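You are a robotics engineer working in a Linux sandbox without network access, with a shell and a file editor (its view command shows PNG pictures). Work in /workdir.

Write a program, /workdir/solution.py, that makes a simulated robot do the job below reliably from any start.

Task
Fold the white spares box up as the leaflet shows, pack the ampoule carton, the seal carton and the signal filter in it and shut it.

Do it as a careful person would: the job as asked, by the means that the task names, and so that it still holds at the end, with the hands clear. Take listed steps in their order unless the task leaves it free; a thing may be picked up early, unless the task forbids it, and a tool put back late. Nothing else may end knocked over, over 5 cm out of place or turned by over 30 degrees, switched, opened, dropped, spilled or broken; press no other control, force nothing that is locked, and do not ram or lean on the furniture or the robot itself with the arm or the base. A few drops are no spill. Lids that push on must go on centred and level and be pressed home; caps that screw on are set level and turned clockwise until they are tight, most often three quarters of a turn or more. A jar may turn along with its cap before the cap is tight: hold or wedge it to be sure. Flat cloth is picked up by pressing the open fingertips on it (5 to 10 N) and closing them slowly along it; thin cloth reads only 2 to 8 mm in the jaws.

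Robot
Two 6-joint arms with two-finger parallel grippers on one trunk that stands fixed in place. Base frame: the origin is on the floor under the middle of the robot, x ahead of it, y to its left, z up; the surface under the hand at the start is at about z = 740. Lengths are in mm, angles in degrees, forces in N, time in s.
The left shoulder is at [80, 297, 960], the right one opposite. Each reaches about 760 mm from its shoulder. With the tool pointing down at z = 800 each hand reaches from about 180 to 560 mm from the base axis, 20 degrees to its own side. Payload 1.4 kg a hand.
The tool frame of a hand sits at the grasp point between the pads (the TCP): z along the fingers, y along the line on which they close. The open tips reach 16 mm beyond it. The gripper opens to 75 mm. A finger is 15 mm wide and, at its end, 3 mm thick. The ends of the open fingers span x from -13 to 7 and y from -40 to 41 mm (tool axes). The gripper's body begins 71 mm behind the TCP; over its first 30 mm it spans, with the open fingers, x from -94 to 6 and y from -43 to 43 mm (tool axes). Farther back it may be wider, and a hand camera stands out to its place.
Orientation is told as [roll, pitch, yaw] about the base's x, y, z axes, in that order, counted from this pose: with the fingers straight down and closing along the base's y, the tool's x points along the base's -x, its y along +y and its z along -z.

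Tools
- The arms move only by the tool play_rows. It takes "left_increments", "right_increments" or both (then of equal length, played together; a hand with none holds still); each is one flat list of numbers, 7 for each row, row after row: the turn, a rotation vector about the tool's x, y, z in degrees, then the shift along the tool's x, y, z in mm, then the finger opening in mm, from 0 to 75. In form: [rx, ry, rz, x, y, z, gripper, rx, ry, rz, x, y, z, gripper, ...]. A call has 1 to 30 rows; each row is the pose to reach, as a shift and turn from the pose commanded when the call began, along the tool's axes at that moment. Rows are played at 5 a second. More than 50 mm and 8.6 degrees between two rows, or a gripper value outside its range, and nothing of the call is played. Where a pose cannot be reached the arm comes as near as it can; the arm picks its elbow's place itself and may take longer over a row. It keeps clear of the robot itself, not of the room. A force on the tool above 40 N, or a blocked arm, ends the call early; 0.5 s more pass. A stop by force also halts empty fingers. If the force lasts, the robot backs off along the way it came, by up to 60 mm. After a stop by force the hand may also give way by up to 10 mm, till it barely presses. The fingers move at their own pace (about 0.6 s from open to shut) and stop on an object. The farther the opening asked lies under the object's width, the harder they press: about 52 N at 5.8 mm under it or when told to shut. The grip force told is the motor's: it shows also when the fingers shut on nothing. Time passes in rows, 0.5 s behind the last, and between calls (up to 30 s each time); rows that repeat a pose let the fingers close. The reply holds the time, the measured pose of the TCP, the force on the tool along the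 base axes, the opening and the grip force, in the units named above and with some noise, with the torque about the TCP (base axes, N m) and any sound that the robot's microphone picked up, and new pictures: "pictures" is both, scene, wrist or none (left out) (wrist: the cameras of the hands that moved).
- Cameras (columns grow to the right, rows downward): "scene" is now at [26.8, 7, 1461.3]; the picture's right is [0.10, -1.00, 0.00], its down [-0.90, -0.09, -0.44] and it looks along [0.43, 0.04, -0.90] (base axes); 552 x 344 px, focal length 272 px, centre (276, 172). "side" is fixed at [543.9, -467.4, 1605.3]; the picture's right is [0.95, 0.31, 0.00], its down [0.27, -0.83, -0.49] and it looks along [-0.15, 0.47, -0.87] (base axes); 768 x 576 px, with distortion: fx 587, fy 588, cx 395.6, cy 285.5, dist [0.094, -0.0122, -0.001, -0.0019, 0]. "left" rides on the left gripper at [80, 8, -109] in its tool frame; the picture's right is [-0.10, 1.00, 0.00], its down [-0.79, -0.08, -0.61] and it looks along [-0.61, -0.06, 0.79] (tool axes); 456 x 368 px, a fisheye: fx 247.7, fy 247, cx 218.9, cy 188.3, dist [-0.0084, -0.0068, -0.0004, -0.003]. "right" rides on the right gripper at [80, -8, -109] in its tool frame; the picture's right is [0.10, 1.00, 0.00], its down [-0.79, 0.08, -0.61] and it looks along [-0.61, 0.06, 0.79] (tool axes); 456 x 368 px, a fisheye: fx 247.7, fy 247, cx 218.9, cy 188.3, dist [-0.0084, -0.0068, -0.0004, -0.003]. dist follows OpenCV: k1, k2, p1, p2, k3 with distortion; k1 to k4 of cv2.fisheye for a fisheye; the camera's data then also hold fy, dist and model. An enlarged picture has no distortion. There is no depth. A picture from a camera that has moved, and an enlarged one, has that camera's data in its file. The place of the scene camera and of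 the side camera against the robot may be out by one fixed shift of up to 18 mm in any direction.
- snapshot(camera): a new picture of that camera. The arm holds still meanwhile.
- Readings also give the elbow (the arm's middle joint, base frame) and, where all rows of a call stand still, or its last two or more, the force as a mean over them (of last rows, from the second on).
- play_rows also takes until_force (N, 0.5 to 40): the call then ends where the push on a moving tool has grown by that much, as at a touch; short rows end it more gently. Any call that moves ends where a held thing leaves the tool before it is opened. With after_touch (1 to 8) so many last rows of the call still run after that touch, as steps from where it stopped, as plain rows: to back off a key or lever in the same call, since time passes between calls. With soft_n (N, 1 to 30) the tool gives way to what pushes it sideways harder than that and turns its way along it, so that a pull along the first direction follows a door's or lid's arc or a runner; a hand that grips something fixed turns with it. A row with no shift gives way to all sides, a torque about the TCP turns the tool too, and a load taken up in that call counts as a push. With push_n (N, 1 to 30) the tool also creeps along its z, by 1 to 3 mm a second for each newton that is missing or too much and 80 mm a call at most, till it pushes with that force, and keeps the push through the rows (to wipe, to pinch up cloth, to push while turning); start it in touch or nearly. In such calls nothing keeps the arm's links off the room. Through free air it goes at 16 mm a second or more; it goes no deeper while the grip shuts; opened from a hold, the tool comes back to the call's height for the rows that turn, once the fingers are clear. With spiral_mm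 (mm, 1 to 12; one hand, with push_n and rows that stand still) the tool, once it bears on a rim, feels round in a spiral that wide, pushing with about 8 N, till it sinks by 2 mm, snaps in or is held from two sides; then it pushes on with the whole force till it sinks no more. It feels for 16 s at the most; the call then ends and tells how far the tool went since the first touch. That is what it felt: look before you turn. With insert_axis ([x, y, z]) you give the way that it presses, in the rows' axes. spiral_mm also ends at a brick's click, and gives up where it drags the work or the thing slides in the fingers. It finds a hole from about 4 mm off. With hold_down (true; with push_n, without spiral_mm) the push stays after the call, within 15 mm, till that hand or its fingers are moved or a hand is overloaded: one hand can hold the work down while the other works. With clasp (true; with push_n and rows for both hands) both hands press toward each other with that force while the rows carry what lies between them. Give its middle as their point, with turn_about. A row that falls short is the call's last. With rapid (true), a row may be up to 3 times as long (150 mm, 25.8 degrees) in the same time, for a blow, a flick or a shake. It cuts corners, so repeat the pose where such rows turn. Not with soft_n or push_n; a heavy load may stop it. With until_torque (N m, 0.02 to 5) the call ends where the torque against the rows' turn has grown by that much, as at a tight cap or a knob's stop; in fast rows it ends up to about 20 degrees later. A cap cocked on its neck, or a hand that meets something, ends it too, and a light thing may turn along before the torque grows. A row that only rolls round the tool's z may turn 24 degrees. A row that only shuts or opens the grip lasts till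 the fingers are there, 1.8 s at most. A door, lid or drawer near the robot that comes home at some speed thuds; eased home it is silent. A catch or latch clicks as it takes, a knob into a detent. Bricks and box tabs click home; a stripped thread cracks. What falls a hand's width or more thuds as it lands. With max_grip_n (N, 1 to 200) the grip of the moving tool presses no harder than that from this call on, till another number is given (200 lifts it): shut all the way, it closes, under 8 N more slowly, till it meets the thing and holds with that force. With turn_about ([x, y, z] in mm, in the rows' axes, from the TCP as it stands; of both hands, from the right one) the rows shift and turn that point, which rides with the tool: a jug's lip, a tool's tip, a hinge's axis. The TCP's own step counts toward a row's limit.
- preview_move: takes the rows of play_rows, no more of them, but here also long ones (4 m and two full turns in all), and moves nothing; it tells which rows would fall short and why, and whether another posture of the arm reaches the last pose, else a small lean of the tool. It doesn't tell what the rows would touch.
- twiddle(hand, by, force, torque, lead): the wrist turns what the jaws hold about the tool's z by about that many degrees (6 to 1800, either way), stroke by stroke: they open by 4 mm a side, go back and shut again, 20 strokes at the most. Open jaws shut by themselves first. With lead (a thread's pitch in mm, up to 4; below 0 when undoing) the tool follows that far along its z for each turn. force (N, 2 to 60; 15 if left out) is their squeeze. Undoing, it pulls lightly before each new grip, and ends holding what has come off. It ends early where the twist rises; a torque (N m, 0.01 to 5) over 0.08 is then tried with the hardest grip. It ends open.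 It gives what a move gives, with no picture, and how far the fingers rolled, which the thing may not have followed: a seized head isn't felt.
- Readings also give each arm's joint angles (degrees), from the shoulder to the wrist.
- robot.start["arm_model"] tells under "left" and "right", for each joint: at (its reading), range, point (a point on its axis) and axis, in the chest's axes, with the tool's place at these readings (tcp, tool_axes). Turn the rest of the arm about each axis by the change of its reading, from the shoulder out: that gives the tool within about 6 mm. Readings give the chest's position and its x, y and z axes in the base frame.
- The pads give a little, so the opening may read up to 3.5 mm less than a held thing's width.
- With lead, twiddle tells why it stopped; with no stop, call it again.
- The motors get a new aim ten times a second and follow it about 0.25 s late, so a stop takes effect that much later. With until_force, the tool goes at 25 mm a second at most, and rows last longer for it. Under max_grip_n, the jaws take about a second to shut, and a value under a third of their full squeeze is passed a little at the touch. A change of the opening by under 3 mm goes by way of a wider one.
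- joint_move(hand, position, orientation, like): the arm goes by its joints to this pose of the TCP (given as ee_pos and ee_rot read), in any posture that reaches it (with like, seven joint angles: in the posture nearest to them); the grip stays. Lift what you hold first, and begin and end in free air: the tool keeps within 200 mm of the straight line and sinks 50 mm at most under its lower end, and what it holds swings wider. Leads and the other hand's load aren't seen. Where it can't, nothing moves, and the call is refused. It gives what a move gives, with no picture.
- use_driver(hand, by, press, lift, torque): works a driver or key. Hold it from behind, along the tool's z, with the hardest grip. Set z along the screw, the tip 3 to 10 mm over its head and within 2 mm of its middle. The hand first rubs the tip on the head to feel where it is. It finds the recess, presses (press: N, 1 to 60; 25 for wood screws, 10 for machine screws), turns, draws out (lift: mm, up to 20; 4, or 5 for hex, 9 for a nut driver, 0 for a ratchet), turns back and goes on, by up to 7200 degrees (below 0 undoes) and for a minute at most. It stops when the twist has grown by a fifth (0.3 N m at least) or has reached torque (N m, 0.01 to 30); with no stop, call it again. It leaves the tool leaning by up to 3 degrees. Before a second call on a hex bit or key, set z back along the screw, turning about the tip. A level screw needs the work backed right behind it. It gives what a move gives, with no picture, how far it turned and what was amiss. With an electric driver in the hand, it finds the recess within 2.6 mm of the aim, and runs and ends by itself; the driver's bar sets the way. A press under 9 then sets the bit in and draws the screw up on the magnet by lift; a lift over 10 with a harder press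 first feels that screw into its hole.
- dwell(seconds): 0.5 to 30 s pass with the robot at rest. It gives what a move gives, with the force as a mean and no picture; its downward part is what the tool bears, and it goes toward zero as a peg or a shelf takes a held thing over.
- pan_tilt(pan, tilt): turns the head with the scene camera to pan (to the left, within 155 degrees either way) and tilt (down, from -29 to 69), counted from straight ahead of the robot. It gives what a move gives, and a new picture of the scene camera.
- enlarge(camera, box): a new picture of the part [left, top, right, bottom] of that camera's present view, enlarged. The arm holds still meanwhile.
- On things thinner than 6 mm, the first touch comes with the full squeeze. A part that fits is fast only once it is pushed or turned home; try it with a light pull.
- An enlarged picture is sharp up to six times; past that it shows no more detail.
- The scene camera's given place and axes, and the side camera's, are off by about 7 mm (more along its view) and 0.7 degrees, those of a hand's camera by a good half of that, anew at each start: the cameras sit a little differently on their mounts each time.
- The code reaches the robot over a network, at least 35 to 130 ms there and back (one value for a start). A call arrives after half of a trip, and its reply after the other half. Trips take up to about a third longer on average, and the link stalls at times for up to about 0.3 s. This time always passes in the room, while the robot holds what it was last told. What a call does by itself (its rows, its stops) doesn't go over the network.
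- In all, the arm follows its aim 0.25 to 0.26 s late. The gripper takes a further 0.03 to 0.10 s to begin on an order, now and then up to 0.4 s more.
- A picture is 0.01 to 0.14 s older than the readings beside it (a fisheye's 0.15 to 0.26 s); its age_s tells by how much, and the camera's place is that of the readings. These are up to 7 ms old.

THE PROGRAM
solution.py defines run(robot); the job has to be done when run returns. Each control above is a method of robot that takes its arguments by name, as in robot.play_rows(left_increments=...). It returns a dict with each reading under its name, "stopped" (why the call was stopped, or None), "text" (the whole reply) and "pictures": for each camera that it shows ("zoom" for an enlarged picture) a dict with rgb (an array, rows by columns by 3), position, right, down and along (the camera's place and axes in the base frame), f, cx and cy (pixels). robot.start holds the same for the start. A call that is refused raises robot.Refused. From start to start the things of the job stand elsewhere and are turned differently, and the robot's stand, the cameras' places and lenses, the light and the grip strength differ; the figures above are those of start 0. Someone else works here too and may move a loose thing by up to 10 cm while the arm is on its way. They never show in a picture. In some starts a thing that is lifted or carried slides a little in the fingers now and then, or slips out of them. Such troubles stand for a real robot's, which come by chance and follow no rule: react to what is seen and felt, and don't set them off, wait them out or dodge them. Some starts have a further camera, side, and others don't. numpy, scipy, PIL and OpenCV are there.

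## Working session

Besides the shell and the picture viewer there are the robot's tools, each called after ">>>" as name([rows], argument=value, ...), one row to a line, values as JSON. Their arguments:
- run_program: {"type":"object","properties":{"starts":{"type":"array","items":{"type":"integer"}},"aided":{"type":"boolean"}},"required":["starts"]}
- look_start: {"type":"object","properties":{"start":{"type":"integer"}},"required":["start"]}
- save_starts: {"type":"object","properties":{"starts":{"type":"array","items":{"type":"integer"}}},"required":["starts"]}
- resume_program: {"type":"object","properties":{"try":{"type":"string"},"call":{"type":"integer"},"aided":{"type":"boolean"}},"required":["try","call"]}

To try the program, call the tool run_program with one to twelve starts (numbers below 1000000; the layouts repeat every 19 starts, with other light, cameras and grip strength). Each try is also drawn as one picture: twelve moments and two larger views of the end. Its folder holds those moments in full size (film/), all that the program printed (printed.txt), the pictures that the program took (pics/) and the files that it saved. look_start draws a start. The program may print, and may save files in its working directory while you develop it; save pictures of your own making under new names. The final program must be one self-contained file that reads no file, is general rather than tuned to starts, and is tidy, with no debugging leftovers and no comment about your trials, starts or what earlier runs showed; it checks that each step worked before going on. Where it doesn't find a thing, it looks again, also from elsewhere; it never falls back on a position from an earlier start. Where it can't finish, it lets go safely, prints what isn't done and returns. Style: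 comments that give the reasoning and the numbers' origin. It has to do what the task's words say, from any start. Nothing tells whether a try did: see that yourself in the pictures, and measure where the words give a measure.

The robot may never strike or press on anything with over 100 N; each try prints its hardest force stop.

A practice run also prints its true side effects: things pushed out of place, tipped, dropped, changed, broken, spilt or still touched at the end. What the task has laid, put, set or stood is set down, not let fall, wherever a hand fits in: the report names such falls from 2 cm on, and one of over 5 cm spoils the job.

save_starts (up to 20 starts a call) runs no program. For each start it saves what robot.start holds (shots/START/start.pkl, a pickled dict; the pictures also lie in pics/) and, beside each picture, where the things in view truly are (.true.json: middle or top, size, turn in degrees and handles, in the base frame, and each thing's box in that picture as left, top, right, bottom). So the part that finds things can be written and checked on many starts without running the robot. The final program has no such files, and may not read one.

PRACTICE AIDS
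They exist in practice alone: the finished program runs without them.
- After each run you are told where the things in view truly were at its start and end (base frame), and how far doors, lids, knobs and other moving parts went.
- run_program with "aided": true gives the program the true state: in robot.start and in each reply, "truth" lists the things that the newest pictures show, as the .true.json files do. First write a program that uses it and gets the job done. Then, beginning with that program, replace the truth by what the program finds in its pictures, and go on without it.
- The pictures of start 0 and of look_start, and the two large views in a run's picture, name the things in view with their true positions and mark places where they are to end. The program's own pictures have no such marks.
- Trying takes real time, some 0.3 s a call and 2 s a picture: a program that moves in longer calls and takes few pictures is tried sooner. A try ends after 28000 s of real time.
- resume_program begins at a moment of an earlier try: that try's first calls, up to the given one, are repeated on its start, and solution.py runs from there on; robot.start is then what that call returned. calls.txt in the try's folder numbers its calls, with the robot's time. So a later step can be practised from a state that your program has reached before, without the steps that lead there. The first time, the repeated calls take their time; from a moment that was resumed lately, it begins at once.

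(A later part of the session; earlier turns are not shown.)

```bash
cd /workdir && for s in 57 59 60 61 62 63 64 65 67 68 73 75; do echo == $s; grep -E "^(off|held|way) " runs/074_start$s/log.txt | head -24 | cut -c1-170 | awk 'NR<=14'; done | head -120
```

```text
== 57
off l t761 [  20.9 -161.2    6.3] F [-0.4 -0.6 -1. ] g 0.2 37.7 s-=86 s+=88 fe-=90 fe+=88 be-=90 be+=90 fw=2 top=2 iw=2 bw=2 | 373 45 748 y179 t4
off r t840 [ 41.4 297.7  12.2] F [-0.1  1.  -0.1] g 0.1 35.3 s+=91 fe+=90 be+=90 fw=90 top=80 iw=99 bw=3 lid=3 w-=1 | 405 88 744 y173 t2
held r t845 [ 41.5 297.6  12.1] F [-0.3  0.9 -0.8] g 0.1 35.9 s-=89 s+=91 fe-=90 fe+=90 be-=90 be+=90 fw=90 top=80 iw=99 bw=4 | 405 91 741 y173 t0
way r t851 [ 33.9 300.9  35.3] F [ 0.3  2.4 -3.1] g 0.1 35.2 s-=89 s+=91 fe-=90 fe+=90 be-=90 be+=90 fw=90 top=80 iw=99 bw=7 fl=1 | 405 91 741 y173 t0
way r t853 [ 25.4 285.8  82. ] F [ 0.9  0.5 -1.7] g 0.1 34.9 s-=89 s+=91 fe-=90 fe+=90 be-=90 be+=90 fw=90 top=80 iw=99 bw=14 fl=2 | 406 91 741 y173 t0
way r t854 [ 19.9 261.2 113. ] F [2.8 1.3 0. ] g 0.1 35.4 s-=89 s+=91 fe+=90 be-=90 be+=90 fw=90 top=80 iw=99 bw=19 lid=17 fl=3 | 406 91 741 y173 t0
way r t855 [ 14.1 228.4 132.4] F [3.7 2.3 0.3] g 0.1 34.9 s-=89 s+=91 fe+=90 be-=90 be+=90 fw=90 top=80 iw=99 bw=26 lid=22 fl=1 | 406 91 741 y173 t0
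way r t856 [  7.8 193.5 161.6] F [ 1.9  1.4 -0.1] g 0.1 35.6 s-=89 s+=91 fe+=90 be-=90 be+=90 fw=90 top=80 iw=99 bw=36 lid=25 fl=1 | 406 91 741 y173 t0
way r t858 [  7.6 151.7 181. ] F [3.5 2.7 0.1] g 0.1 35.3 s-=89 s+=91 fe+=90 be-=90 be+=90 fw=90 top=80 iw=99 bw=44 lid=32 fl=1 | 406 91 741 y173 t0
way r t859 [ -0.8 128.  133. ] F [2.1 3.1 3.7] g 0.1 35.9 s-=89 s+=91 fe+=90 be-=90 be+=90 fw=90 top=80 iw=99 bw=50 lid=30 fl=1 | 406 91 741 y173 t0
way r t861 [ -2.8 114.   88.3] F [0.1 3.2 3.9] g 0.1 35.4 s-=89 s+=91 fe-=90 fe+=90 be-=90 be+=90 fw=90 top=80 iw=99 bw=56 lid=27 | 406 91 741 y173 t0
way r t862 [-3.7 83.  64.6] F [1.5 4.  4.9] g 0.1 35.2 s-=89 s+=91 fe-=90 fe+=90 be-=90 be+=90 fw=90 top=80 iw=99 bw=83 lid=20 | 406 91 741 y173 t0
way r t863 [-4.9 75.4 58.9] F [-0.9  4.7  2.1] g 0.1 35.2 s-=89 s+=91 fe-=90 fe+=90 be-=90 be+=90 fw=90 top=80 iw=99 bw=90 lid=22 | 406 91 741 y173 t0
way r t864 [-2.9 73.7 60.2] F [2.7 9.4 8.2] g 0.1 35.6 s-=89 s+=91 fe-=90 fe+=90 be-=94 be+=94 fw=90 top=80 iw=99 bw=91 lid=26 | 406 91 741 y173 t0
== 59
off r t832 [ -19.3 -162.6    5.6] F [ 0.2 -1.  -0.2] g 0.2 37.8 s-=89 s+=85 fe-=90 fe+=90 be-=90 be+=88 fw=2 top=2 iw=2 bw=2 | 360 -12 746 y8 t3
off l t923 [-40.7 297.6  12.4] F [ 1.2  1.2 -0.4] g 0.0 38.0 s-=91 fe-=90 be-=90 fw=90 top=80 iw=99 bw=3 lid=3 w+=1 | 374 -93 744 y7 t2
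held l t929 [-41.2 297.5  12.3] F [-0.   1.2 -0.5] g 0.0 38.3 s-=91 s+=89 fe-=90 fe+=90 be-=90 be+=88 fw=90 top=80 iw=99 bw=4 | 374 -96 741 y7 t0
way l t935 [-34.1 300.5  35.1] F [-0.3 -0.1 -1.6] g 0.0 37.9 s-=91 s+=89 fe-=90 fe+=90 be-=90 be+=88 fw=90 top=80 iw=99 bw=7 fl=1 | 374 -96 741 y7 t0
way l t937 [-24.5 287.5  81.4] F [ 0.8  1.2 -2.5] g 0.0 38.0 s-=91 s+=89 fe-=90 fe+=90 be-=90 be+=88 fw=90 top=80 iw=99 bw=14 fl=2 | 374 -96 741 y7 t0
way l t938 [-18.7 262.  112.8] F [-0.9  1.9 -1.2] g 0.0 38.5 s-=91 s+=89 fe-=90 be-=90 be+=88 fw=90 top=80 iw=99 bw=18 lid=18 fl=3 | 374 -96 741 y7 t0
way l t939 [-13.8 229.  133.3] F [ 0.5  2.1 -0.9] g 0.0 38.0 s-=91 s+=89 fe-=90 be-=90 be+=88 fw=90 top=80 iw=99 bw=25 lid=22 fl=2 | 374 -96 741 y7 t0
way l t941 [ -7.5 194.2 160.7] F [-0.5  1.8 -1.3] g 0.0 38.1 s-=91 s+=89 fe-=90 be-=90 be+=88 fw=90 top=80 iw=99 bw=33 lid=29 fl=1 | 374 -96 741 y7 t0
way l t942 [ -3.9 152.  177.5] F [-3.7  2.3 -0.8] g 0.0 37.7 s-=91 s+=89 fe-=90 be-=90 be+=88 fw=90 top=80 iw=99 bw=35 lid=43 fl=1 | 374 -96 741 y7 t0
way l t944 [  2.4 126.6 135. ] F [1.3 2.1 1.9] g 0.0 38.8 s-=91 s+=89 fe-=90 be-=90 be+=88 fw=90 top=80 iw=99 bw=31 lid=57 fl=1 | 374 -96 741 y7 t0
way l t945 [  2.6 111.   91.2] F [-0.4  2.9  3.9] g 0.0 38.5 s-=91 s+=89 fe-=90 be-=90 be+=88 fw=90 top=80 iw=99 bw=24 lid=78 fl=1 | 374 -96 741 y7 t0
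way l t947 [ 1.9 80.9 63.5] F [-0.5  3.1  2.4] g 0.0 37.6 s-=91 s+=89 fe-=90 fe+=90 be-=90 be+=88 fw=90 top=80 iw=99 bw=19 lid=117 | 374 -96 741 y7 t0
way l t948 [ 1.2 77.8 59.4] F [-3.4  8.4  6.5] g 0.0 38.0 s-=91 s+=89 fe-=90 be-=90 be+=88 fw=90 top=80 iw=99 bw=19 lid=122 fl=-3 | 374 -96 741 y7 t0
way l t948 [ 0.5 76.6 59.4] F [-4.3 14.3  7.7] g 0.0 37.9 s-=91 s+=89 fe-=90 be-=90 be+=88 fw=90 top=80 iw=99 bw=19 lid=122 fl=-3 | 375 -97 741 y7 t0
== 60
off r t926 [ -20.4 -161.7    4.6] F [ 1.7 -1.2 -0.7] g 0.0 42.9 s-=88 s+=88 fe-=92 fe+=89 be-=90 be+=89 fw=2 top=2 iw=2 bw=2 | 360 -29 746 y10 t3
off l t1015 [-41.6 297.   13.2] F [ 0.1  0.4 -1.6] g 0.1 42.9 s-=91 fe-=90 be-=90 fw=90 top=79 iw=100 bw=3 lid=3 w+=1 | 382 -88 744 y8 t2
held l t1021 [-41.6 297.1  13.2] F [ 0.3  2.  -1. ] g 0.1 42.3 s-=91 s+=89 fe-=90 fe+=90 be-=90 be+=89 fw=90 top=79 iw=100 bw=4 | 382 -89 741 y8 t0
way l t1026 [-34.7 299.7  36. ] F [-1.1 -0.7 -1.5] g 0.1 43.2 s-=91 s+=89 fe-=90 fe+=90 be-=90 be+=89 fw=90 top=79 iw=100 bw=7 fl=1 | 382 -90 741 y8 t0
way l t1028 [-24.3 286.4  81.9] F [-0.1  2.7 -2.4] g 0.1 43.2 s-=91 s+=89 fe-=90 fe+=90 be-=90 be+=89 fw=90 top=79 iw=100 bw=14 fl=2 | 382 -90 741 y8 t0
way l t1029 [-18.6 261.5 112.1] F [-2.9  0.7 -0.1] g 0.1 43.2 s-=91 s+=89 fe-=90 be-=90 be+=89 fw=90 top=79 iw=100 bw=18 lid=18 fl=3 | 382 -90 741 y8 t0
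way l t1030 [-14.2 226.9 133.2] F [-3.1  2.   0.3] g 0.1 43.2 s-=91 s+=89 fe-=90 be-=90 be+=89 fw=90 top=79 iw=100 bw=24 lid=24 fl=2 | 382 -90 741 y8 t0
way l t1031 [ -8.2 194.1 159.7] F [ 0.4  1.3 -0.7] g 0.1 43.2 s-=91 s+=89 fe-=90 be-=90 be+=89 fw=90 top=79 iw=100 bw=32 lid=30 fl=2 | 382 -90 741 y8 t0
way l t1033 [ -2.5 151.8 177.5] F [ 5.   0.3 -0.3] g 0.1 42.9 s-=91 s+=89 fe-=90 be-=90 be+=89 fw=90 top=79 iw=100 bw=35 lid=43 fl=1 | 382 -90 741 y8 t0
way l t1034 [  2.7 125.7 135.2] F [0.5 0.6 4.2] g 0.1 42.8 s-=91 s+=89 fe-=90 be-=90 be+=89 fw=90 top=79 iw=100 bw=30 lid=58 fl=1 | 382 -90 741 y8 t0
way l t1036 [  2.4 112.   90.3] F [-2.9  1.9  2. ] g 0.1 43.7 s-=91 s+=89 fe-=90 be-=90 be+=89 fw=90 top=79 iw=100 bw=23 lid=78 fl=1 | 382 -90 741 y8 t0
way l t1037 [ 3.4 81.3 63.5] F [1.6 2.3 2.9] g 0.1 42.9 s-=91 s+=89 fe-=90 fe+=90 be-=90 be+=89 fw=90 top=79 iw=100 bw=20 lid=115 | 382 -90 741 y8 t0
way l t1038 [ 3.7 77.4 57.9] F [2.  5.8 2.7] g 0.1 43.1 s-=91 s+=89 fe-=90 be-=90 be+=89 fw=90 top=79 iw=100 bw=19 lid=121 fl=-3 | 382 -90 741 y8 t0
way l t1039 [ 2.9 76.7 58.6] F [0.9 8.9 3.3] g 0.1 42.5 s-=91 s+=89 fe-=90 be-=90 be+=89 fw=90 top=79 iw=100 bw=20 lid=121 fl=-3 | 382 -90 741 y8 t0
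== 61
off r t768 [ -21.9 -162.8    5.9] F [ 1.4 -0.8 -0.5] g 0.0 36.2 s-=88 s+=87 fe-=89 fe+=90 be-=89 be+=89 fw=2 top=2 iw=2 bw=2 | 373 -37 747 y1 t3
off l t849 [-40.4 296.4  10.3] F [ 1.   0.4 -0.7] g 0.0 35.3 s-=91 fe-=90 be-=89 fw=90 top=80 iw=99 bw=3 lid=3 w+=1 | 394 -68 744 y7 t2
held l t854 [-41.2 296.5  10.3] F [-0.8  1.6 -0.7] g 0.0 35.1 s-=91 s+=89 fe-=90 fe+=90 be-=89 be+=89 fw=90 top=80 iw=99 bw=4 | 394 -71 741 y7 t0
way l t860 [-34.9 299.7  35.7] F [-3.4 -0.6  0.9] g 0.0 35.5 s-=90 s+=89 fe-=90 fe+=90 be-=89 be+=89 fw=90 top=80 iw=99 bw=7 fl=1 | 394 -71 741 y7 t0
way l t862 [-22.1 288.4  82.4] F [ 2.6  2.6 -4. ] g 0.0 35.5 s-=90 s+=89 fe-=90 fe+=90 be-=89 be+=89 fw=90 top=80 iw=99 bw=14 fl=2 | 394 -71 741 y7 t0
way l t863 [-17.6 263.  111.9] F [ 0.7  2.3 -1.9] g 0.0 35.6 s-=90 s+=89 fe-=90 be-=89 be+=89 fw=90 top=80 iw=99 bw=21 lid=15 fl=3 | 394 -71 741 y7 t0
way l t864 [-10.6 229.2 133.9] F [ 4.6  2.6 -1.8] g 0.0 34.8 s-=90 s+=89 fe-=90 be-=89 be+=89 fw=90 top=80 iw=99 bw=26 lid=21 fl=2 | 395 -71 741 y7 t0
way l t866 [ -7.9 193.3 160.9] F [-0.1  1.6 -1. ] g 0.0 35.3 s-=90 s+=89 fe-=90 be-=89 be+=89 fw=90 top=80 iw=99 bw=35 lid=27 fl=2 | 395 -71 741 y7 t0
way l t867 [ -6.5 152.5 181.4] F [0.5 2.7 0.3] g 0.0 35.3 s-=90 s+=89 fe-=90 be-=89 be+=89 fw=90 top=80 iw=99 bw=46 lid=30 fl=2 | 395 -71 741 y7 t0
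way l t869 [  1.8 126.8 132. ] F [1.9 2.6 2.5] g 0.0 35.4 s-=90 s+=89 fe-=90 be-=89 be+=89 fw=90 top=80 iw=99 bw=52 lid=28 fl=1 | 395 -71 741 y7 t0
way l t870 [  3.7 114.   88.6] F [0.9 2.1 2.9] g 0.0 35.7 s-=90 s+=89 fe-=90 fe+=90 be-=89 be+=89 fw=90 top=80 iw=99 bw=57 lid=26 | 395 -71 741 y7 t0
way l t872 [ 3.2 84.  64.5] F [-2.7  3.7  3.4] g 0.0 35.3 s-=90 s+=89 fe-=90 fe+=90 be-=89 be+=89 fw=90 top=80 iw=99 bw=83 lid=18 | 395 -71 741 y7 t0
way l t872 [ 3.9 77.2 58.5] F [-0.4  5.4  6.1] g 0.0 35.3 s-=90 s+=89 fe-=90 fe+=90 be-=90 be+=90 fw=90 top=80 iw=99 bw=90 lid=18 | 395 -71 741 y7 t0
way l t873 [ 3.5 75.4 58.9] F [0.2 8.4 6.5] g 0.0 35.3 s-=90 s+=89 fe-=90 fe+=90 be-=96 be+=96 fw=90 top=80 iw=99 bw=91 lid=24 | 395 -71 741 y7 t0
== 62
off r t737 [ -19.9 -163.3    5.9] F [ 0.7 -1.3 -0.9] g 0.4 36.8 s-=86 s+=85 fe-=89 fe+=86 be-=88 be+=90 fw=2 top=2 iw=2 bw=2 | 366 -48 748 y1 t3
off l t832 [-41.3 298.   10.9] F [ 1.3  0.7 -0.4] g 0.1 39.4 s-=91 fe-=90 be-=88 fw=90 top=81 iw=98 bw=3 lid=3 w+=1 | 396 -96 744 y7 t2
held l t837 [-41.4 298.   10.8] F [ 1.1  1.2 -1.1] g 0.1 39.7 s-=91 s+=89 fe-=90 fe+=90 be-=88 be+=90 fw=90 top=81 iw=98 bw=4 | 395 -98 741 y7 t0
way l t844 [-34.6 301.1  37.4] F [-3.1 -1.3  2. ] g 0.1 39.4 s-=91 s+=89 fe-=90 fe+=90 be-=88 be+=90 fw=90 top=81 iw=98 bw=7 fl=1 | 396 -98 741 y7 t0
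way l t845 [-23.7 287.   82. ] F [-0.3  2.4 -2.5] g 0.1 39.2 s-=91 s+=89 fe-=90 fe+=90 be-=88 be+=90 fw=90 top=81 iw=98 bw=14 fl=2 | 396 -98 741 y7 t0
way l t846 [-18.5 262.6 112.6] F [-1.7  2.7 -1.2] g 0.1 40.0 s-=91 s+=89 fe-=90 be-=88 be+=90 fw=90 top=81 iw=98 bw=19 lid=17 fl=3 | 396 -98 741 y7 t0
way l t848 [-13.6 228.  133.5] F [-1.4  2.6 -0.2] g 0.1 39.5 s-=91 s+=89 fe-=90 be-=88 be+=90 fw=90 top=81 iw=98 bw=25 lid=22 fl=1 | 396 -99 741 y7 t0
way l t849 [ -4.  193.5 157.7] F [ 0.3  2.  -1. ] g 0.1 39.5 s-=91 s+=89 fe-=90 be-=88 be+=90 fw=90 top=81 iw=98 bw=37 lid=23 fl=1 | 396 -99 741 y7 t0
way l t850 [ -2.5 153.8 175.7] F [-0.1  0.6 -0.2] g 0.1 38.9 s-=91 s+=89 fe-=90 be-=88 be+=90 fw=90 top=81 iw=98 bw=50 lid=23 fl=1 | 396 -99 741 y7 t0
way l t852 [  1.5 127.1 132.6] F [0.3 2.3 1.5] g 0.1 39.1 s-=91 s+=89 fe-=90 be-=88 be+=90 fw=90 top=81 iw=98 bw=57 lid=21 fl=1 | 396 -99 741 y7 t0
way l t854 [  2.  114.4  87. ] F [-0.4  1.7  2.1] g 0.1 39.4 s-=91 s+=89 fe-=90 fe+=90 be-=88 be+=90 fw=90 top=81 iw=98 bw=61 lid=18 | 396 -99 741 y7 t0
way l t855 [ 2.9 82.4 63.4] F [-0.6  2.5  2.5] g 0.1 38.8 s-=91 s+=89 fe-=90 fe+=90 be-=89 be+=90 fw=90 top=81 iw=98 bw=87 lid=13 | 396 -99 741 y7 t0
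way l t856 [ 2.1 78.4 58.6] F [-0.5  6.1  5.6] g 0.1 39.4 s-=90 s+=89 fe-=90 fe+=90 be-=91 be+=91 fw=90 top=81 iw=98 bw=91 lid=15 | 396 -99 741 y7 t0
way l t857 [ 0.9 77.3 58.6] F [-1.  10.8  6.1] g 0.1 39.9 s-=90 s+=89 fe-=90 fe+=90 be-=99 be+=99 fw=90 top=81 iw=98 bw=91 lid=18 | 396 -99 741 y7 t0
== 63
off r t803 [ -22.3 -163.1    5.6] F [ 0.9 -0.7 -1.8] g 0.1 37.0 s-=84 s+=86 fe-=91 fe+=90 be-=89 be+=90 fw=2 top=2 iw=2 bw=2 | 362 -66 747 y0 t3
off l t881 [-40.3 298.7  12. ] F [ 0.6  1.4 -0.9] g 0.0 39.6 s-=90 fe-=90 be-=89 fw=90 top=79 iw=100 bw=3 lid=3 w+=1 | 386 -98 744 y7 t2
held l t886 [-40.7 298.7  12.1] F [-0.   1.4 -0.7] g 0.0 39.9 s-=90 s+=90 fe-=90 fe+=90 be-=89 be+=90 fw=90 top=79 iw=100 bw=4 | 386 -100 741 y7 t0
way l t892 [-33.6 301.2  36.3] F [ 0.5 -0.4  0.3] g 0.0 40.4 s-=90 s+=90 fe-=90 fe+=90 be-=89 be+=90 fw=90 top=79 iw=100 bw=7 fl=1 | 386 -100 741 y7 t0
way l t894 [-24.7 286.1  82.4] F [-1.3  0.6 -2. ] g 0.0 40.5 s-=90 s+=90 fe-=90 fe+=90 be-=89 be+=90 fw=90 top=79 iw=100 bw=14 fl=2 | 386 -100 741 y7 t0
way l t895 [-18.8 261.3 112.8] F [-0.2  1.5 -0.7] g 0.0 39.7 s-=90 s+=90 fe-=90 be-=89 be+=90 fw=90 top=79 iw=100 bw=21 lid=14 fl=3 | 386 -100 741 y7 t0
way l t896 [-12.9 228.3 132.8] F [ 1.3  2.  -0.9] g 0.0 40.4 s-=90 s+=90 fe-=90 be-=89 be+=90 fw=90 top=79 iw=100 bw=28 lid=19 fl=2 | 386 -101 741 y7 t0
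way l t898 [ -6.6 193.  161. ] F [-1.5  1.6  0.1] g 0.0 40.2 s-=90 s+=90 fe-=90 be-=89 be+=90 fw=90 top=79 iw=100 bw=36 lid=25 fl=1 | 386 -101 741 y7 t0
way l t899 [ -6.5 151.8 182.2] F [-3.2  2.4  1.1] g 0.0 40.0 s-=90 s+=90 fe-=90 be-=89 be+=90 fw=90 top=79 iw=100 bw=48 lid=27 fl=1 | 386 -101 741 y7 t0
way l t900 [  3.  127.7 131.1] F [3.1 1.2 0.2] g 0.0 39.7 s-=90 s+=90 fe-=90 be-=89 be+=90 fw=90 top=79 iw=100 bw=55 lid=24 fl=1 | 386 -101 741 y7 t0
way l t902 [  2.2 115.9  85.8] F [-1.9  3.9  1.9] g 0.0 39.7 s-=90 s+=90 fe-=90 fe+=90 be-=89 be+=90 fw=90 top=79 iw=100 bw=58 lid=21 | 386 -101 741 y7 t0
way l t903 [ 4.4 83.5 63.5] F [-0.3  2.2  3. ] g 0.0 39.9 s-=90 s+=90 fe-=90 fe+=90 be-=89 be+=90 fw=90 top=79 iw=100 bw=84 lid=15 | 386 -101 741 y7 t0
way l t904 [ 4.1 77.  58.4] F [-0.6  5.9  5.3] g 0.0 40.1 s-=90 s+=90 fe-=90 fe+=90 be-=91 be+=90 fw=90 top=79 iw=100 bw=91 lid=18 | 386 -101 741 y7 t0
way l t905 [ 2.9 75.6 58.5] F [-2.3  9.5  3.7] g 0.0 40.2 s-=90 s+=90 fe-=90 fe+=90 be-=96 be+=96 fw=90 top=79 iw=100 bw=91 lid=22 | 386 -101 741 y7 t0
== 64
off r t734 [ -22.3 -160.9    4.5] F [ 0.5 -0.5 -1.2] g 0.0 38.1 s-=87 s+=86 fe-=89 fe+=91 be-=91 be+=90 fw=2 top=2 iw=2 bw=2 | 370 -59 747 y0 t3
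off l t825 [-41.8 297.7  12.6] F [0.2 1.1 0. ] g 0.3 40.5 s-=90 fe-=90 be-=91 fw=90 top=80 iw=99 bw=3 lid=3 w+=1 | 398 -82 744 y6 t2
held l t830 [-41.7 297.9  12.2] F [ 0.5  1.6 -1.6] g 0.3 40.7 s-=90 s+=90 fe-=90 fe+=90 be-=91 be+=90 fw=90 top=80 iw=99 bw=4 | 399 -84 741 y6 t0
way l t836 [-35.2 300.3  34. ] F [-0.9  0.5 -1.8] g 0.3 40.0 s-=90 s+=90 fe-=90 fe+=90 be-=91 be+=90 fw=90 top=80 iw=99 bw=7 fl=1 | 399 -84 741 y6 t0
way l t838 [-26.7 286.9  81.7] F [-2.7  0.3 -0.4] g 0.3 40.3 s-=90 s+=90 fe-=90 fe+=90 be-=91 be+=90 fw=90 top=80 iw=99 bw=13 fl=2 | 399 -84 741 y6 t0
way l t839 [-18.5 261.4 111.4] F [0.6 2.5 0.6] g 0.3 40.2 s-=90 s+=90 fe-=90 be-=91 be+=90 fw=90 top=80 iw=99 bw=21 lid=14 fl=3 | 399 -84 741 y6 t0
way l t840 [-12.6 228.7 131.4] F [ 1.4  3.2 -1.1] g 0.3 40.2 s-=90 s+=90 fe-=90 be-=91 be+=90 fw=90 top=80 iw=99 bw=27 lid=19 fl=2 | 399 -84 741 y6 t0
way l t842 [ -3.9 194.6 157.2] F [-1.1  0.8 -1.1] g 0.3 40.0 s-=90 s+=90 fe-=90 be-=91 be+=90 fw=90 top=80 iw=99 bw=39 lid=20 fl=1 | 399 -84 741 y6 t0
way l t843 [ -2.9 154.5 174.1] F [-0.   1.4 -1.1] g 0.3 39.9 s-=90 s+=90 fe-=90 be-=91 be+=90 fw=90 top=80 iw=99 bw=52 lid=20 fl=1 | 399 -84 741 y6 t0
way l t845 [ -3.3 129.6 125.9] F [-4.9  2.2  1.4] g 0.3 40.0 s-=90 s+=90 fe-=90 be-=91 be+=90 fw=90 top=80 iw=99 bw=57 lid=18 fl=1 | 399 -84 741 y6 t0
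way l t846 [  1.2 115.6  85.1] F [-1.1  2.9  1.8] g 0.3 40.0 s-=90 s+=90 fe-=90 fe+=90 be-=91 be+=90 fw=90 top=80 iw=99 bw=61 lid=14 | 399 -84 741 y6 t0
way l t848 [ 4.  87.  58.4] F [3.5 2.3 0.1] g 0.3 40.4 s-=90 s+=90 fe-=90 fe+=90 be-=91 be+=90 fw=90 top=80 iw=99 bw=81 lid=10 | 399 -84 741 y6 t0
way l t848 [ 1.9 78.8 50.1] F [2.2 3.3 2.9] g 0.3 40.0 s-=90 s+=90 fe-=90 fe+=90 be-=91 be+=90 fw=90 top=80 iw=99 bw=90 lid=9 | 399 -84 741 y6 t0
way l t849 [-0.3 77.9 51.1] F [-3.8 10.8  6.3] g 0.3 39.9 s-=90 s+=89 fe-=90 fe+=90 be-=94 be+=94 fw=90 top=80 iw=99 bw=91 lid=9 | 399 -84 741 y6 t0
== 65
off r t825 [ -19.6 -163.2    7.1] F [ 0.6 -0.1 -1. ] g 0.0 43.5 s-=89 s+=88 fe-=89 fe+=91 be-=90 be+=89 fw=2 top=2 iw=2 bw=2 | 373 -36 747 y0 t3
off l t918 [-41.6 298.2  10.9] F [-0.1  0.4 -0.5] g 0.1 42.4 s-=90 fe+=90 be-=90 fw=90 top=80 iw=99 bw=3 lid=3 w+=1 | 405 -115 743 y0 t1
held l t924 [-41.6 298.2  10.7] F [-0.1  0.8 -1.2] g 0.1 41.9 s-=90 s+=89 fe+=90 be-=90 be+=90 fw=90 top=80 iw=99 bw=4 lid=4 | 405 -116 741 y0 t0
way l t930 [-34.3 301.5  32.9] F [-1.3  1.1 -1.5] g 0.1 42.5 s-=90 s+=89 fe-=90 fe+=90 be-=90 be+=90 fw=90 top=80 iw=99 bw=7 fl=1 | 405 -116 741 y0 t0
way l t932 [-22.  288.1  80.7] F [ 4.   3.7 -3.4] g 0.1 42.2 s-=90 s+=89 fe-=90 fe+=90 be-=90 be+=90 fw=90 top=80 iw=99 bw=14 fl=2 | 405 -116 741 y0 t0
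way l t933 [-17.2 262.3 111.8] F [ 0.1  1.4 -1.6] g 0.1 42.3 s-=90 s+=89 fe-=90 be-=90 be+=90 fw=90 top=80 iw=99 bw=20 lid=16 fl=3 | 405 -116 741 y0 t0
way l t934 [-14.7 228.8 132.5] F [-4.1  1.7 -1. ] g 0.1 42.3 s-=90 s+=89 fe-=90 be-=90 be+=90 fw=90 top=80 iw=99 bw=27 lid=20 fl=2 | 405 -116 741 y0 t0
way l t936 [ -8.  193.8 160.4] F [-1.   1.3 -0.4] g 0.1 42.4 s-=90 s+=89 fe-=90 be-=90 be+=90 fw=90 top=80 iw=99 bw=34 lid=28 fl=2 | 405 -116 741 y0 t0
way l t937 [ -7.1 151.7 180.4] F [-1.1  1.8  0.5] g 0.1 42.2 s-=90 s+=89 fe-=90 be-=90 be+=90 fw=90 top=80 iw=99 bw=43 lid=33 fl=2 | 405 -116 741 y0 t0
way l t938 [  0.4 128.2 132.2] F [-0.5  1.2  1. ] g 0.1 42.2 s-=90 s+=89 fe-=90 be-=90 be+=90 fw=90 top=80 iw=99 bw=50 lid=31 fl=1 | 405 -116 741 y0 t0
way l t940 [  3.3 114.3  90.4] F [-1.2  3.2  1.9] g 0.1 41.7 s-=90 s+=89 fe-=90 be-=90 be+=90 fw=90 top=80 iw=99 bw=55 lid=29 | 405 -116 741 y0 t0
way l t941 [ 3.  80.8 68.3] F [-0.3  0.9  1.6] g 0.1 42.3 s-=90 s+=89 fe-=90 fe+=90 be-=90 be+=90 fw=90 top=80 iw=99 bw=83 lid=23 | 405 -116 741 y0 t0
way l t942 [ 0.7 73.3 61.9] F [-4.4  4.4  6.6] g 0.1 42.0 s-=90 s+=89 fe-=90 fe+=90 be-=90 be+=90 fw=90 top=80 iw=99 bw=90 lid=25 | 405 -116 741 y0 t0
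way l t943 [ 1.5 72.  61.7] F [-1.8  7.5  4. ] g 0.1 42.1 s-=90 s+=89 fe-=90 fe+=90 be-=92 be+=92 fw=90 top=80 iw=99 bw=91 lid=27 | 405 -116 741 y0 t0
```

```bash
cd /workdir && cat src/dev.py | head -90; grep -n "def flap_grip" -A22 old/src_069/steps.py; grep -n "def raise_back" -B22 -A50 old/src_069/steps.py
```

```text
# ---------------------------------------------------------------- DEV
import pickle, base64
np.set_printoptions(precision=1, suppress=True, linewidth=220)
def log(*a):
    with open('log.txt', 'a') as f: print(*a, file=f)
LONG = {'side-':'left side','side+':'right side','front ear-':'left front ear','front ear+':'right front ear','back ear-':'left back ear','back ear+':'right back ear','front':'front wall','top':'wall top','inner':'inner wall','back':'back wall','lid':'lid','wing-':'left lid wing','wing+':'right lid wing','flap':'lid flap'}
SHORT = {k: k.replace('front ear','fe').replace('back ear','be').replace('side','s').replace('wing','w').replace('front','fw').replace('inner','iw').replace('back','bw').replace('flap','fl') for k in LONG}
class Count:
    misses = []; last = {}; clock = 0; truth = {}; pics = 0
    def __init__(s, robot, n=0): s._r = robot; s.n = n
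    def __getattr__(s, k):
        f = getattr(s._r, k)
        if k in ('start', 'Refused'): return f
        def call(**kw):
            s.n += 1; r = f(**kw); Count.clock = r.get('clock', Count.clock)
            Count.truth = {t['name'].replace('white spares box ', ''): t for t in r.get('truth') or []} or Count.truth
            for l in r['text'].split('\n'):
                if l and not l.startswith(('clock', 'left_', 'right_', 'chest', 'head', 'stops so far', 'left joints', 'right joints', 'taken', 'waited')) and 'of its own' not in l: log('    >', k, l[:200])
            return r
        return call
def T(names=None):
    t = Count.truth; b = t.get('white spares box')
    return ' '.join('%s=%.0f' % (SHORT[k], t[v]['now']) for k, v in LONG.items() if v in t and (k in names if names else abs(t[v]['now']) >= 1)) + (' | %d %d %d y%d t%d' % (*b['centre'], b['yaw'], b['tilt']) if b else '')
def state(job, tag, arm, astride, name):
    log(name, tag, 't%.0f' % Count.clock, np.array(astride.measured(arm)), 'N %.0f Fe %.0f' % (arm.force[2], arm.force @ astride.inward), 'g', arm.gap, arm.grip, 'lag %.0f' % np.linalg.norm(arm.sent[0] - arm.told[0]), T([name]).split(' y')[0][:-4])
def hand(job, tag, arm, at=TIP):
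    log(tag, arm.name[0], 't%.0f' % Count.clock, job.box.local(arm.point(at)), 'F', arm.force @ job.box.R, 'g', arm.gap, arm.grip, T())
def draw(view, box, S=2):
    im = view.rgb[..., ::-1].copy(); im[view.hidden > 0] = im[view.hidden > 0] // 2 + np.uint8([40, 0, 0])
    im = cv2.resize(im, None, fx=S, fy=S, interpolation=cv2.INTER_CUBIC)
    _, _, px, n, _ = visible_edges(view, box)
    if len(px):
        ok = steps(view, px, n, 1)[1].max(1) > STEP
        for p, o in zip(px, ok): cv2.circle(im, tuple(np.round(((p + .5) * S - .5) * 16).astype(int).tolist()), 16, (0, 200, 0) if o else (0, 0, 255), -1, cv2.LINE_AA, 4)
    return im
def noted(item):
    t = Count.truth.get(item.name); log('  item', item.name, item.p[:2], item.yaw, 't%.0f' % Count.clock, t and ('TRUE', t['centre'], t['yaw'], t['tilt']))
def keep(job, views, loose):
    with open('views.pkl', 'ab') as f:
        pickle.dump((Count.pics + 1, job.rig.robot.n, [{**{k: x for k, x in v.__dict__.items() if k not in ('level', 'rgb', 'hidden')}, 'hidden': cv2.imencode('.png', v.hidden)[1]} for v in views], job.box.__dict__, dict(loose), {k: Count.truth[v]['now'] for k, v in LONG.items() if v in Count.truth}, Count.truth.get('white spares box')), f)
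def seen(b, views):
    Count.pics += 1
    ims = [draw(v, b) for v in views]; ims = [cv2.resize(i, (i.shape[1] * 600 // i.shape[0], 600), interpolation=cv2.INTER_AREA) for i in ims]
    cv2.imwrite('fit%03d.jpg' % Count.pics, np.hstack(ims))
    log('  look%d' % Count.pics, *['%d/%d' % support(v, b, reach=1) for v in views], b.o - [0, 0, TABLE], 'y%.1f' % b.yaw, ' '.join('%s=%.0f' % (SHORT[k], a) for k, a in b.angle.items() if abs(a) >= 1), '  TRUE', T())
def zoom(job, P, w=110, cam='scene'):
    c = job.rig.robot.snapshot(camera=cam)['pictures'][cam]; v = View(c); (u, r), w = v.project(np.array(P, float)), 2 * w * c['f'] / np.linalg.norm(P - v.p)
    job.rig.robot.enlarge(camera=cam, box=[int(u - w), int(r - w * .62), int(u + w), int(r + w * .62)]); job.rig.call('dwell', seconds=.5)
def plain(o):
    if isinstance(o, (list, tuple)): return type(o)(plain(x) for x in o)
    if isinstance(o, dict): return {k: plain(x) for k, x in o.items()}
    if type(o).__name__ in globals() and isinstance(globals()[type(o).__name__], type) and hasattr(o, '__dict__'):
        return {'__c': type(o).__name__, **{k: plain(x) for k, x in o.__dict__.items() if k != 'robot' and not isinstance(x, Count)}}
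    return o
def unplain(o):
    if isinstance(o, (list, tuple)): return type(o)(unplain(x) for x in o)
    if isinstance(o, dict):
        d = {k: unplain(x) for k, x in o.items() if k != '__c'}
        if '__c' not in o: return d
        x = object.__new__(globals()[o['__c']]); x.__dict__.update(d); return x
    return o
def mark(job, name):
    with open('mark_%s.pkl' % name, 'wb') as f: pickle.dump(dict(n=job.rig.robot.n, t=Count.clock, job=plain(job)), f)
    log('MARK', name, job.rig.robot.n, Count.clock)
STAGES = 'prepare raise_sides turn_ears_in roll_front raise_back fold_lid pack shut'.split()
def run(robot):
    import traceback
    robot = Count(robot); skip = None
    if RESUME:
        skip, d = min([(r[0], pickle.loads(base64.b64decode(r[1]))) for r in RESUME], key=lambda r: abs(r[1]['t'] - robot.start['clock']))
        robot.n = d['n']; job = unplain(d['job']); job.rig.robot = robot; job.wary = 0; job.fallen = set()
        if abs(robot.start['clock'] - d.get('t', robot.start['clock'])) > 1.5:
            for a in job.rig.arms: a.read(robot.start); a.sent, a.in_step, a.goal = a.told, False, Pose(a.p, a.R, a.gap)
    else: job = Job(robot)
    try:
        for f in STAGES:
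            if skip and f != skip: continue
            if not skip: mark(job, f)
            skip = None
            getattr(job, f)()
            if f in LAST.split(','): break
        mark(job, 'end')
    except Exception as e:
        log(traceback.format_exc()[-900:]); print('FAILED', f, repr(e)[:100])
    with suppress(Trouble): job.stand_clear()
    if job.box: job.scene_view(job.box(0, 0, 30), 420)
    log('END', 't%.0f' % Count.clock, T())
    if QUIET:
210:    def flap_grip(box, back, gap, pull=0):
211-        """The hand on the flap with the back wall at this angle. The flap unbends by about a third of that."""
212-        bent = box.copy(back=back, flap=box.angle['flap'] - back / 3)
213-        pose = across(box, 0, 0, 90 - back - bent.angle['flap'], gap)
214-        return Pose(bent.point('flap', 0, 312.7), pose.R, gap, pull * unit(bent.point('lid', 0, 282.7) - box(0, 81.5, 0)), np.zeros(3))
215-
216-    @staticmethod
217-    def pushing_up(box):
218-        """A fingertip goes in under the lid and pushes the back wall up, with what its crease (0.3 N m) and friction take."""
219-        path = []
220-        for angle in (12, 20, 30, 45, 60, 75, 90):
221-            force, drag = min(angle / 60, 1) * 300 * sin(angle) / 33, 0.5 * (angle < 90)
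222-            push = force * (-sin(angle) - drag * cos(angle)), force * (cos(angle) - drag * sin(angle))
223-            path.append(across(box, 84 + 33 * cos(angle) / sin(angle), 28 + angle / 18, 58, 0, push=push))
224-        return path
225-
226-    def raise_back(self):
227-        rig, (holder, arm) = self.rig, self.hands
228-
229-        def holding(box):
230-            return across(box, 10, CARD, -25, 0, push=(0, -20))
231-
232-        def action():
204-    def crease_lid(self):
205-        """Wings and flap can only be creased while the lid lies on the table. The far wing first: it is near the leaflet."""
206-        self.creases(['wing+', 'wing-'][::self.box.flip], 92)
207-        self.creases(['flap'], 58)
208-
209-    @staticmethod
210-    def flap_grip(box, back, gap, pull=0):
211-        """The hand on the flap with the back wall at this angle. The flap unbends by about a third of that."""
212-        bent = box.copy(back=back, flap=box.angle['flap'] - back / 3)
213-        pose = across(box, 0, 0, 90 - back - bent.angle['flap'], gap)
214-        return Pose(bent.point('flap', 0, 312.7), pose.R, gap, pull * unit(bent.point('lid', 0, 282.7) - box(0, 81.5, 0)), np.zeros(3))
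215-
216-    @staticmethod
217-    def pushing_up(box):
218-        """A fingertip goes in under the lid and pushes the back wall up, with what its crease (0.3 N m) and friction take."""
219-        path = []
220-        for angle in (12, 20, 30, 45, 60, 75, 90):
221-            force, drag = min(angle / 60, 1) * 300 * sin(angle) / 33, 0.5 * (angle < 90)
222-            push = force * (-sin(angle) - drag * cos(angle)), force * (cos(angle) - drag * sin(angle))
223-            path.append(across(box, 84 + 33 * cos(angle) / sin(angle), 28 + angle / 18, 58, 0, push=push))
224-        return path
225-
226:    def raise_back(self):
227-        rig, (holder, arm) = self.rig, self.hands
228-
229-        def holding(box):
230-            return across(box, 10, CARD, -25, 0, push=(0, -20))
231-
232-        def action():
233-            self.arrange(lambda box: [(holder, holding(box)), (arm, across(box, 310, 26, 55, 0)), (arm, self.pushing_up(box)[-1]),
234-                                      (arm, self.flap_grip(box.copy(flap=58), 55, 0, 8))], at_home=True)
235-            self.park(holder)
236-            self.fly(arm, across(self.box, 340, 90, 40, 30))
237-            self.look(arm)
238-            box = self.box
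239-            self.press(holder, holding(box))
240-            if box.angle['back'] < 12:      # lift the lid by its flap till the crease keeps it off the table
241-                grip = self.flap_grip(box, box.angle['back'], 30)
242-                rig.must(arm, grip.but(p=grip.p - 45 * grip.R[:, 2]), grip, grip.but(gap=0))
243-                rig.must(arm, *[self.flap_grip(box, back, 0, 8) for back in (15, 25, 40, 55, 55, 55)], spin=30)
244-                hand(self, 'swing', arm)  # DEV
245-                rig.must(arm, self.flap_grip(box, 40, 0, 3), self.flap_grip(box, 25, 0))
246-                rig.must(arm, arm.goal.but(gap=40), arm.goal.but(gap=40, p=arm.goal.p - 50 * arm.goal.R[:, 2]))
247-                hand(self, 'off', arm)  # DEV
248-            rig.must(arm, across(box, 330, 110, 40, 0), across(box, 310, 26, 55, 0), speed=160)
249-            path = self.pushing_up(box)
250-            for pose in path:
251-                rig.must(arm, pose, speed=50)
252-            hand(self, 'up', arm)  # DEV
253-            rig.call('dwell', seconds=10)
254-            rig.must(arm, *[pose.but(push=pose.push / 3) for pose in path[-2:2:-1]], across(box, 290, 40, 58, 0), speed=70)
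255-            self.release(holder)
256-            self.box = box.copy(back=45, lid=15)
257-            self.look(holder, {'back': (0, 80), 'lid': (-4, 40)})
258-
259-        self.fold_ears('back', 82)
260-        self.attempt(action, lambda: self.box.angle['back'] > 33, {'back': (0, 80), 'lid': (-4, 40)})
261-
262-    # -- packing
263-    def place_for(self, box, name):
264-        """The cartons lie side by side and the filter across their ends, clear of wings and flap and with room for the fingers."""
265-        u, v, turn = {'ampoule carton': (24, -28, 0), 'seal carton': (24, 33, 0), 'signal filter': (-58, 0, 90)}[name]
266-        return Item(name, box(box.flip * u, 4 + box.flip * v, CARD + ITEM_HEIGHT / 2), box.yaw + turn)
267-
268-    def places_inside(self, name):
269-        """An item's own place and the free ones near it, if need be at the cost of the places of those still to come."""
270-        own, taken = self.place_for(self.box, name), self.others(name)
271-        kept = [self.place_for(self.box, item.name).outline(8) for item in self.items.values() if item.name != name and not self.packed(item)]
272-        places = [Item(name, own.p + self.box.R @ [du, dv, 0], own.yaw + turn) for du, dv in grid((110, 10), (84, 6)) for turn in (0, 90)]
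273-        places = [place for place in places if self.packed(place, 20) and (abs(self.box.local(place.outline(18))[:, :2] - [0, 2]) < [96, 75]).all()
274-                  and all(apart(place.outline(7), thing) > 0 for thing in taken)]
275-        if not places:
276-            raise Trouble('there is no room left for the %s' % name)
```

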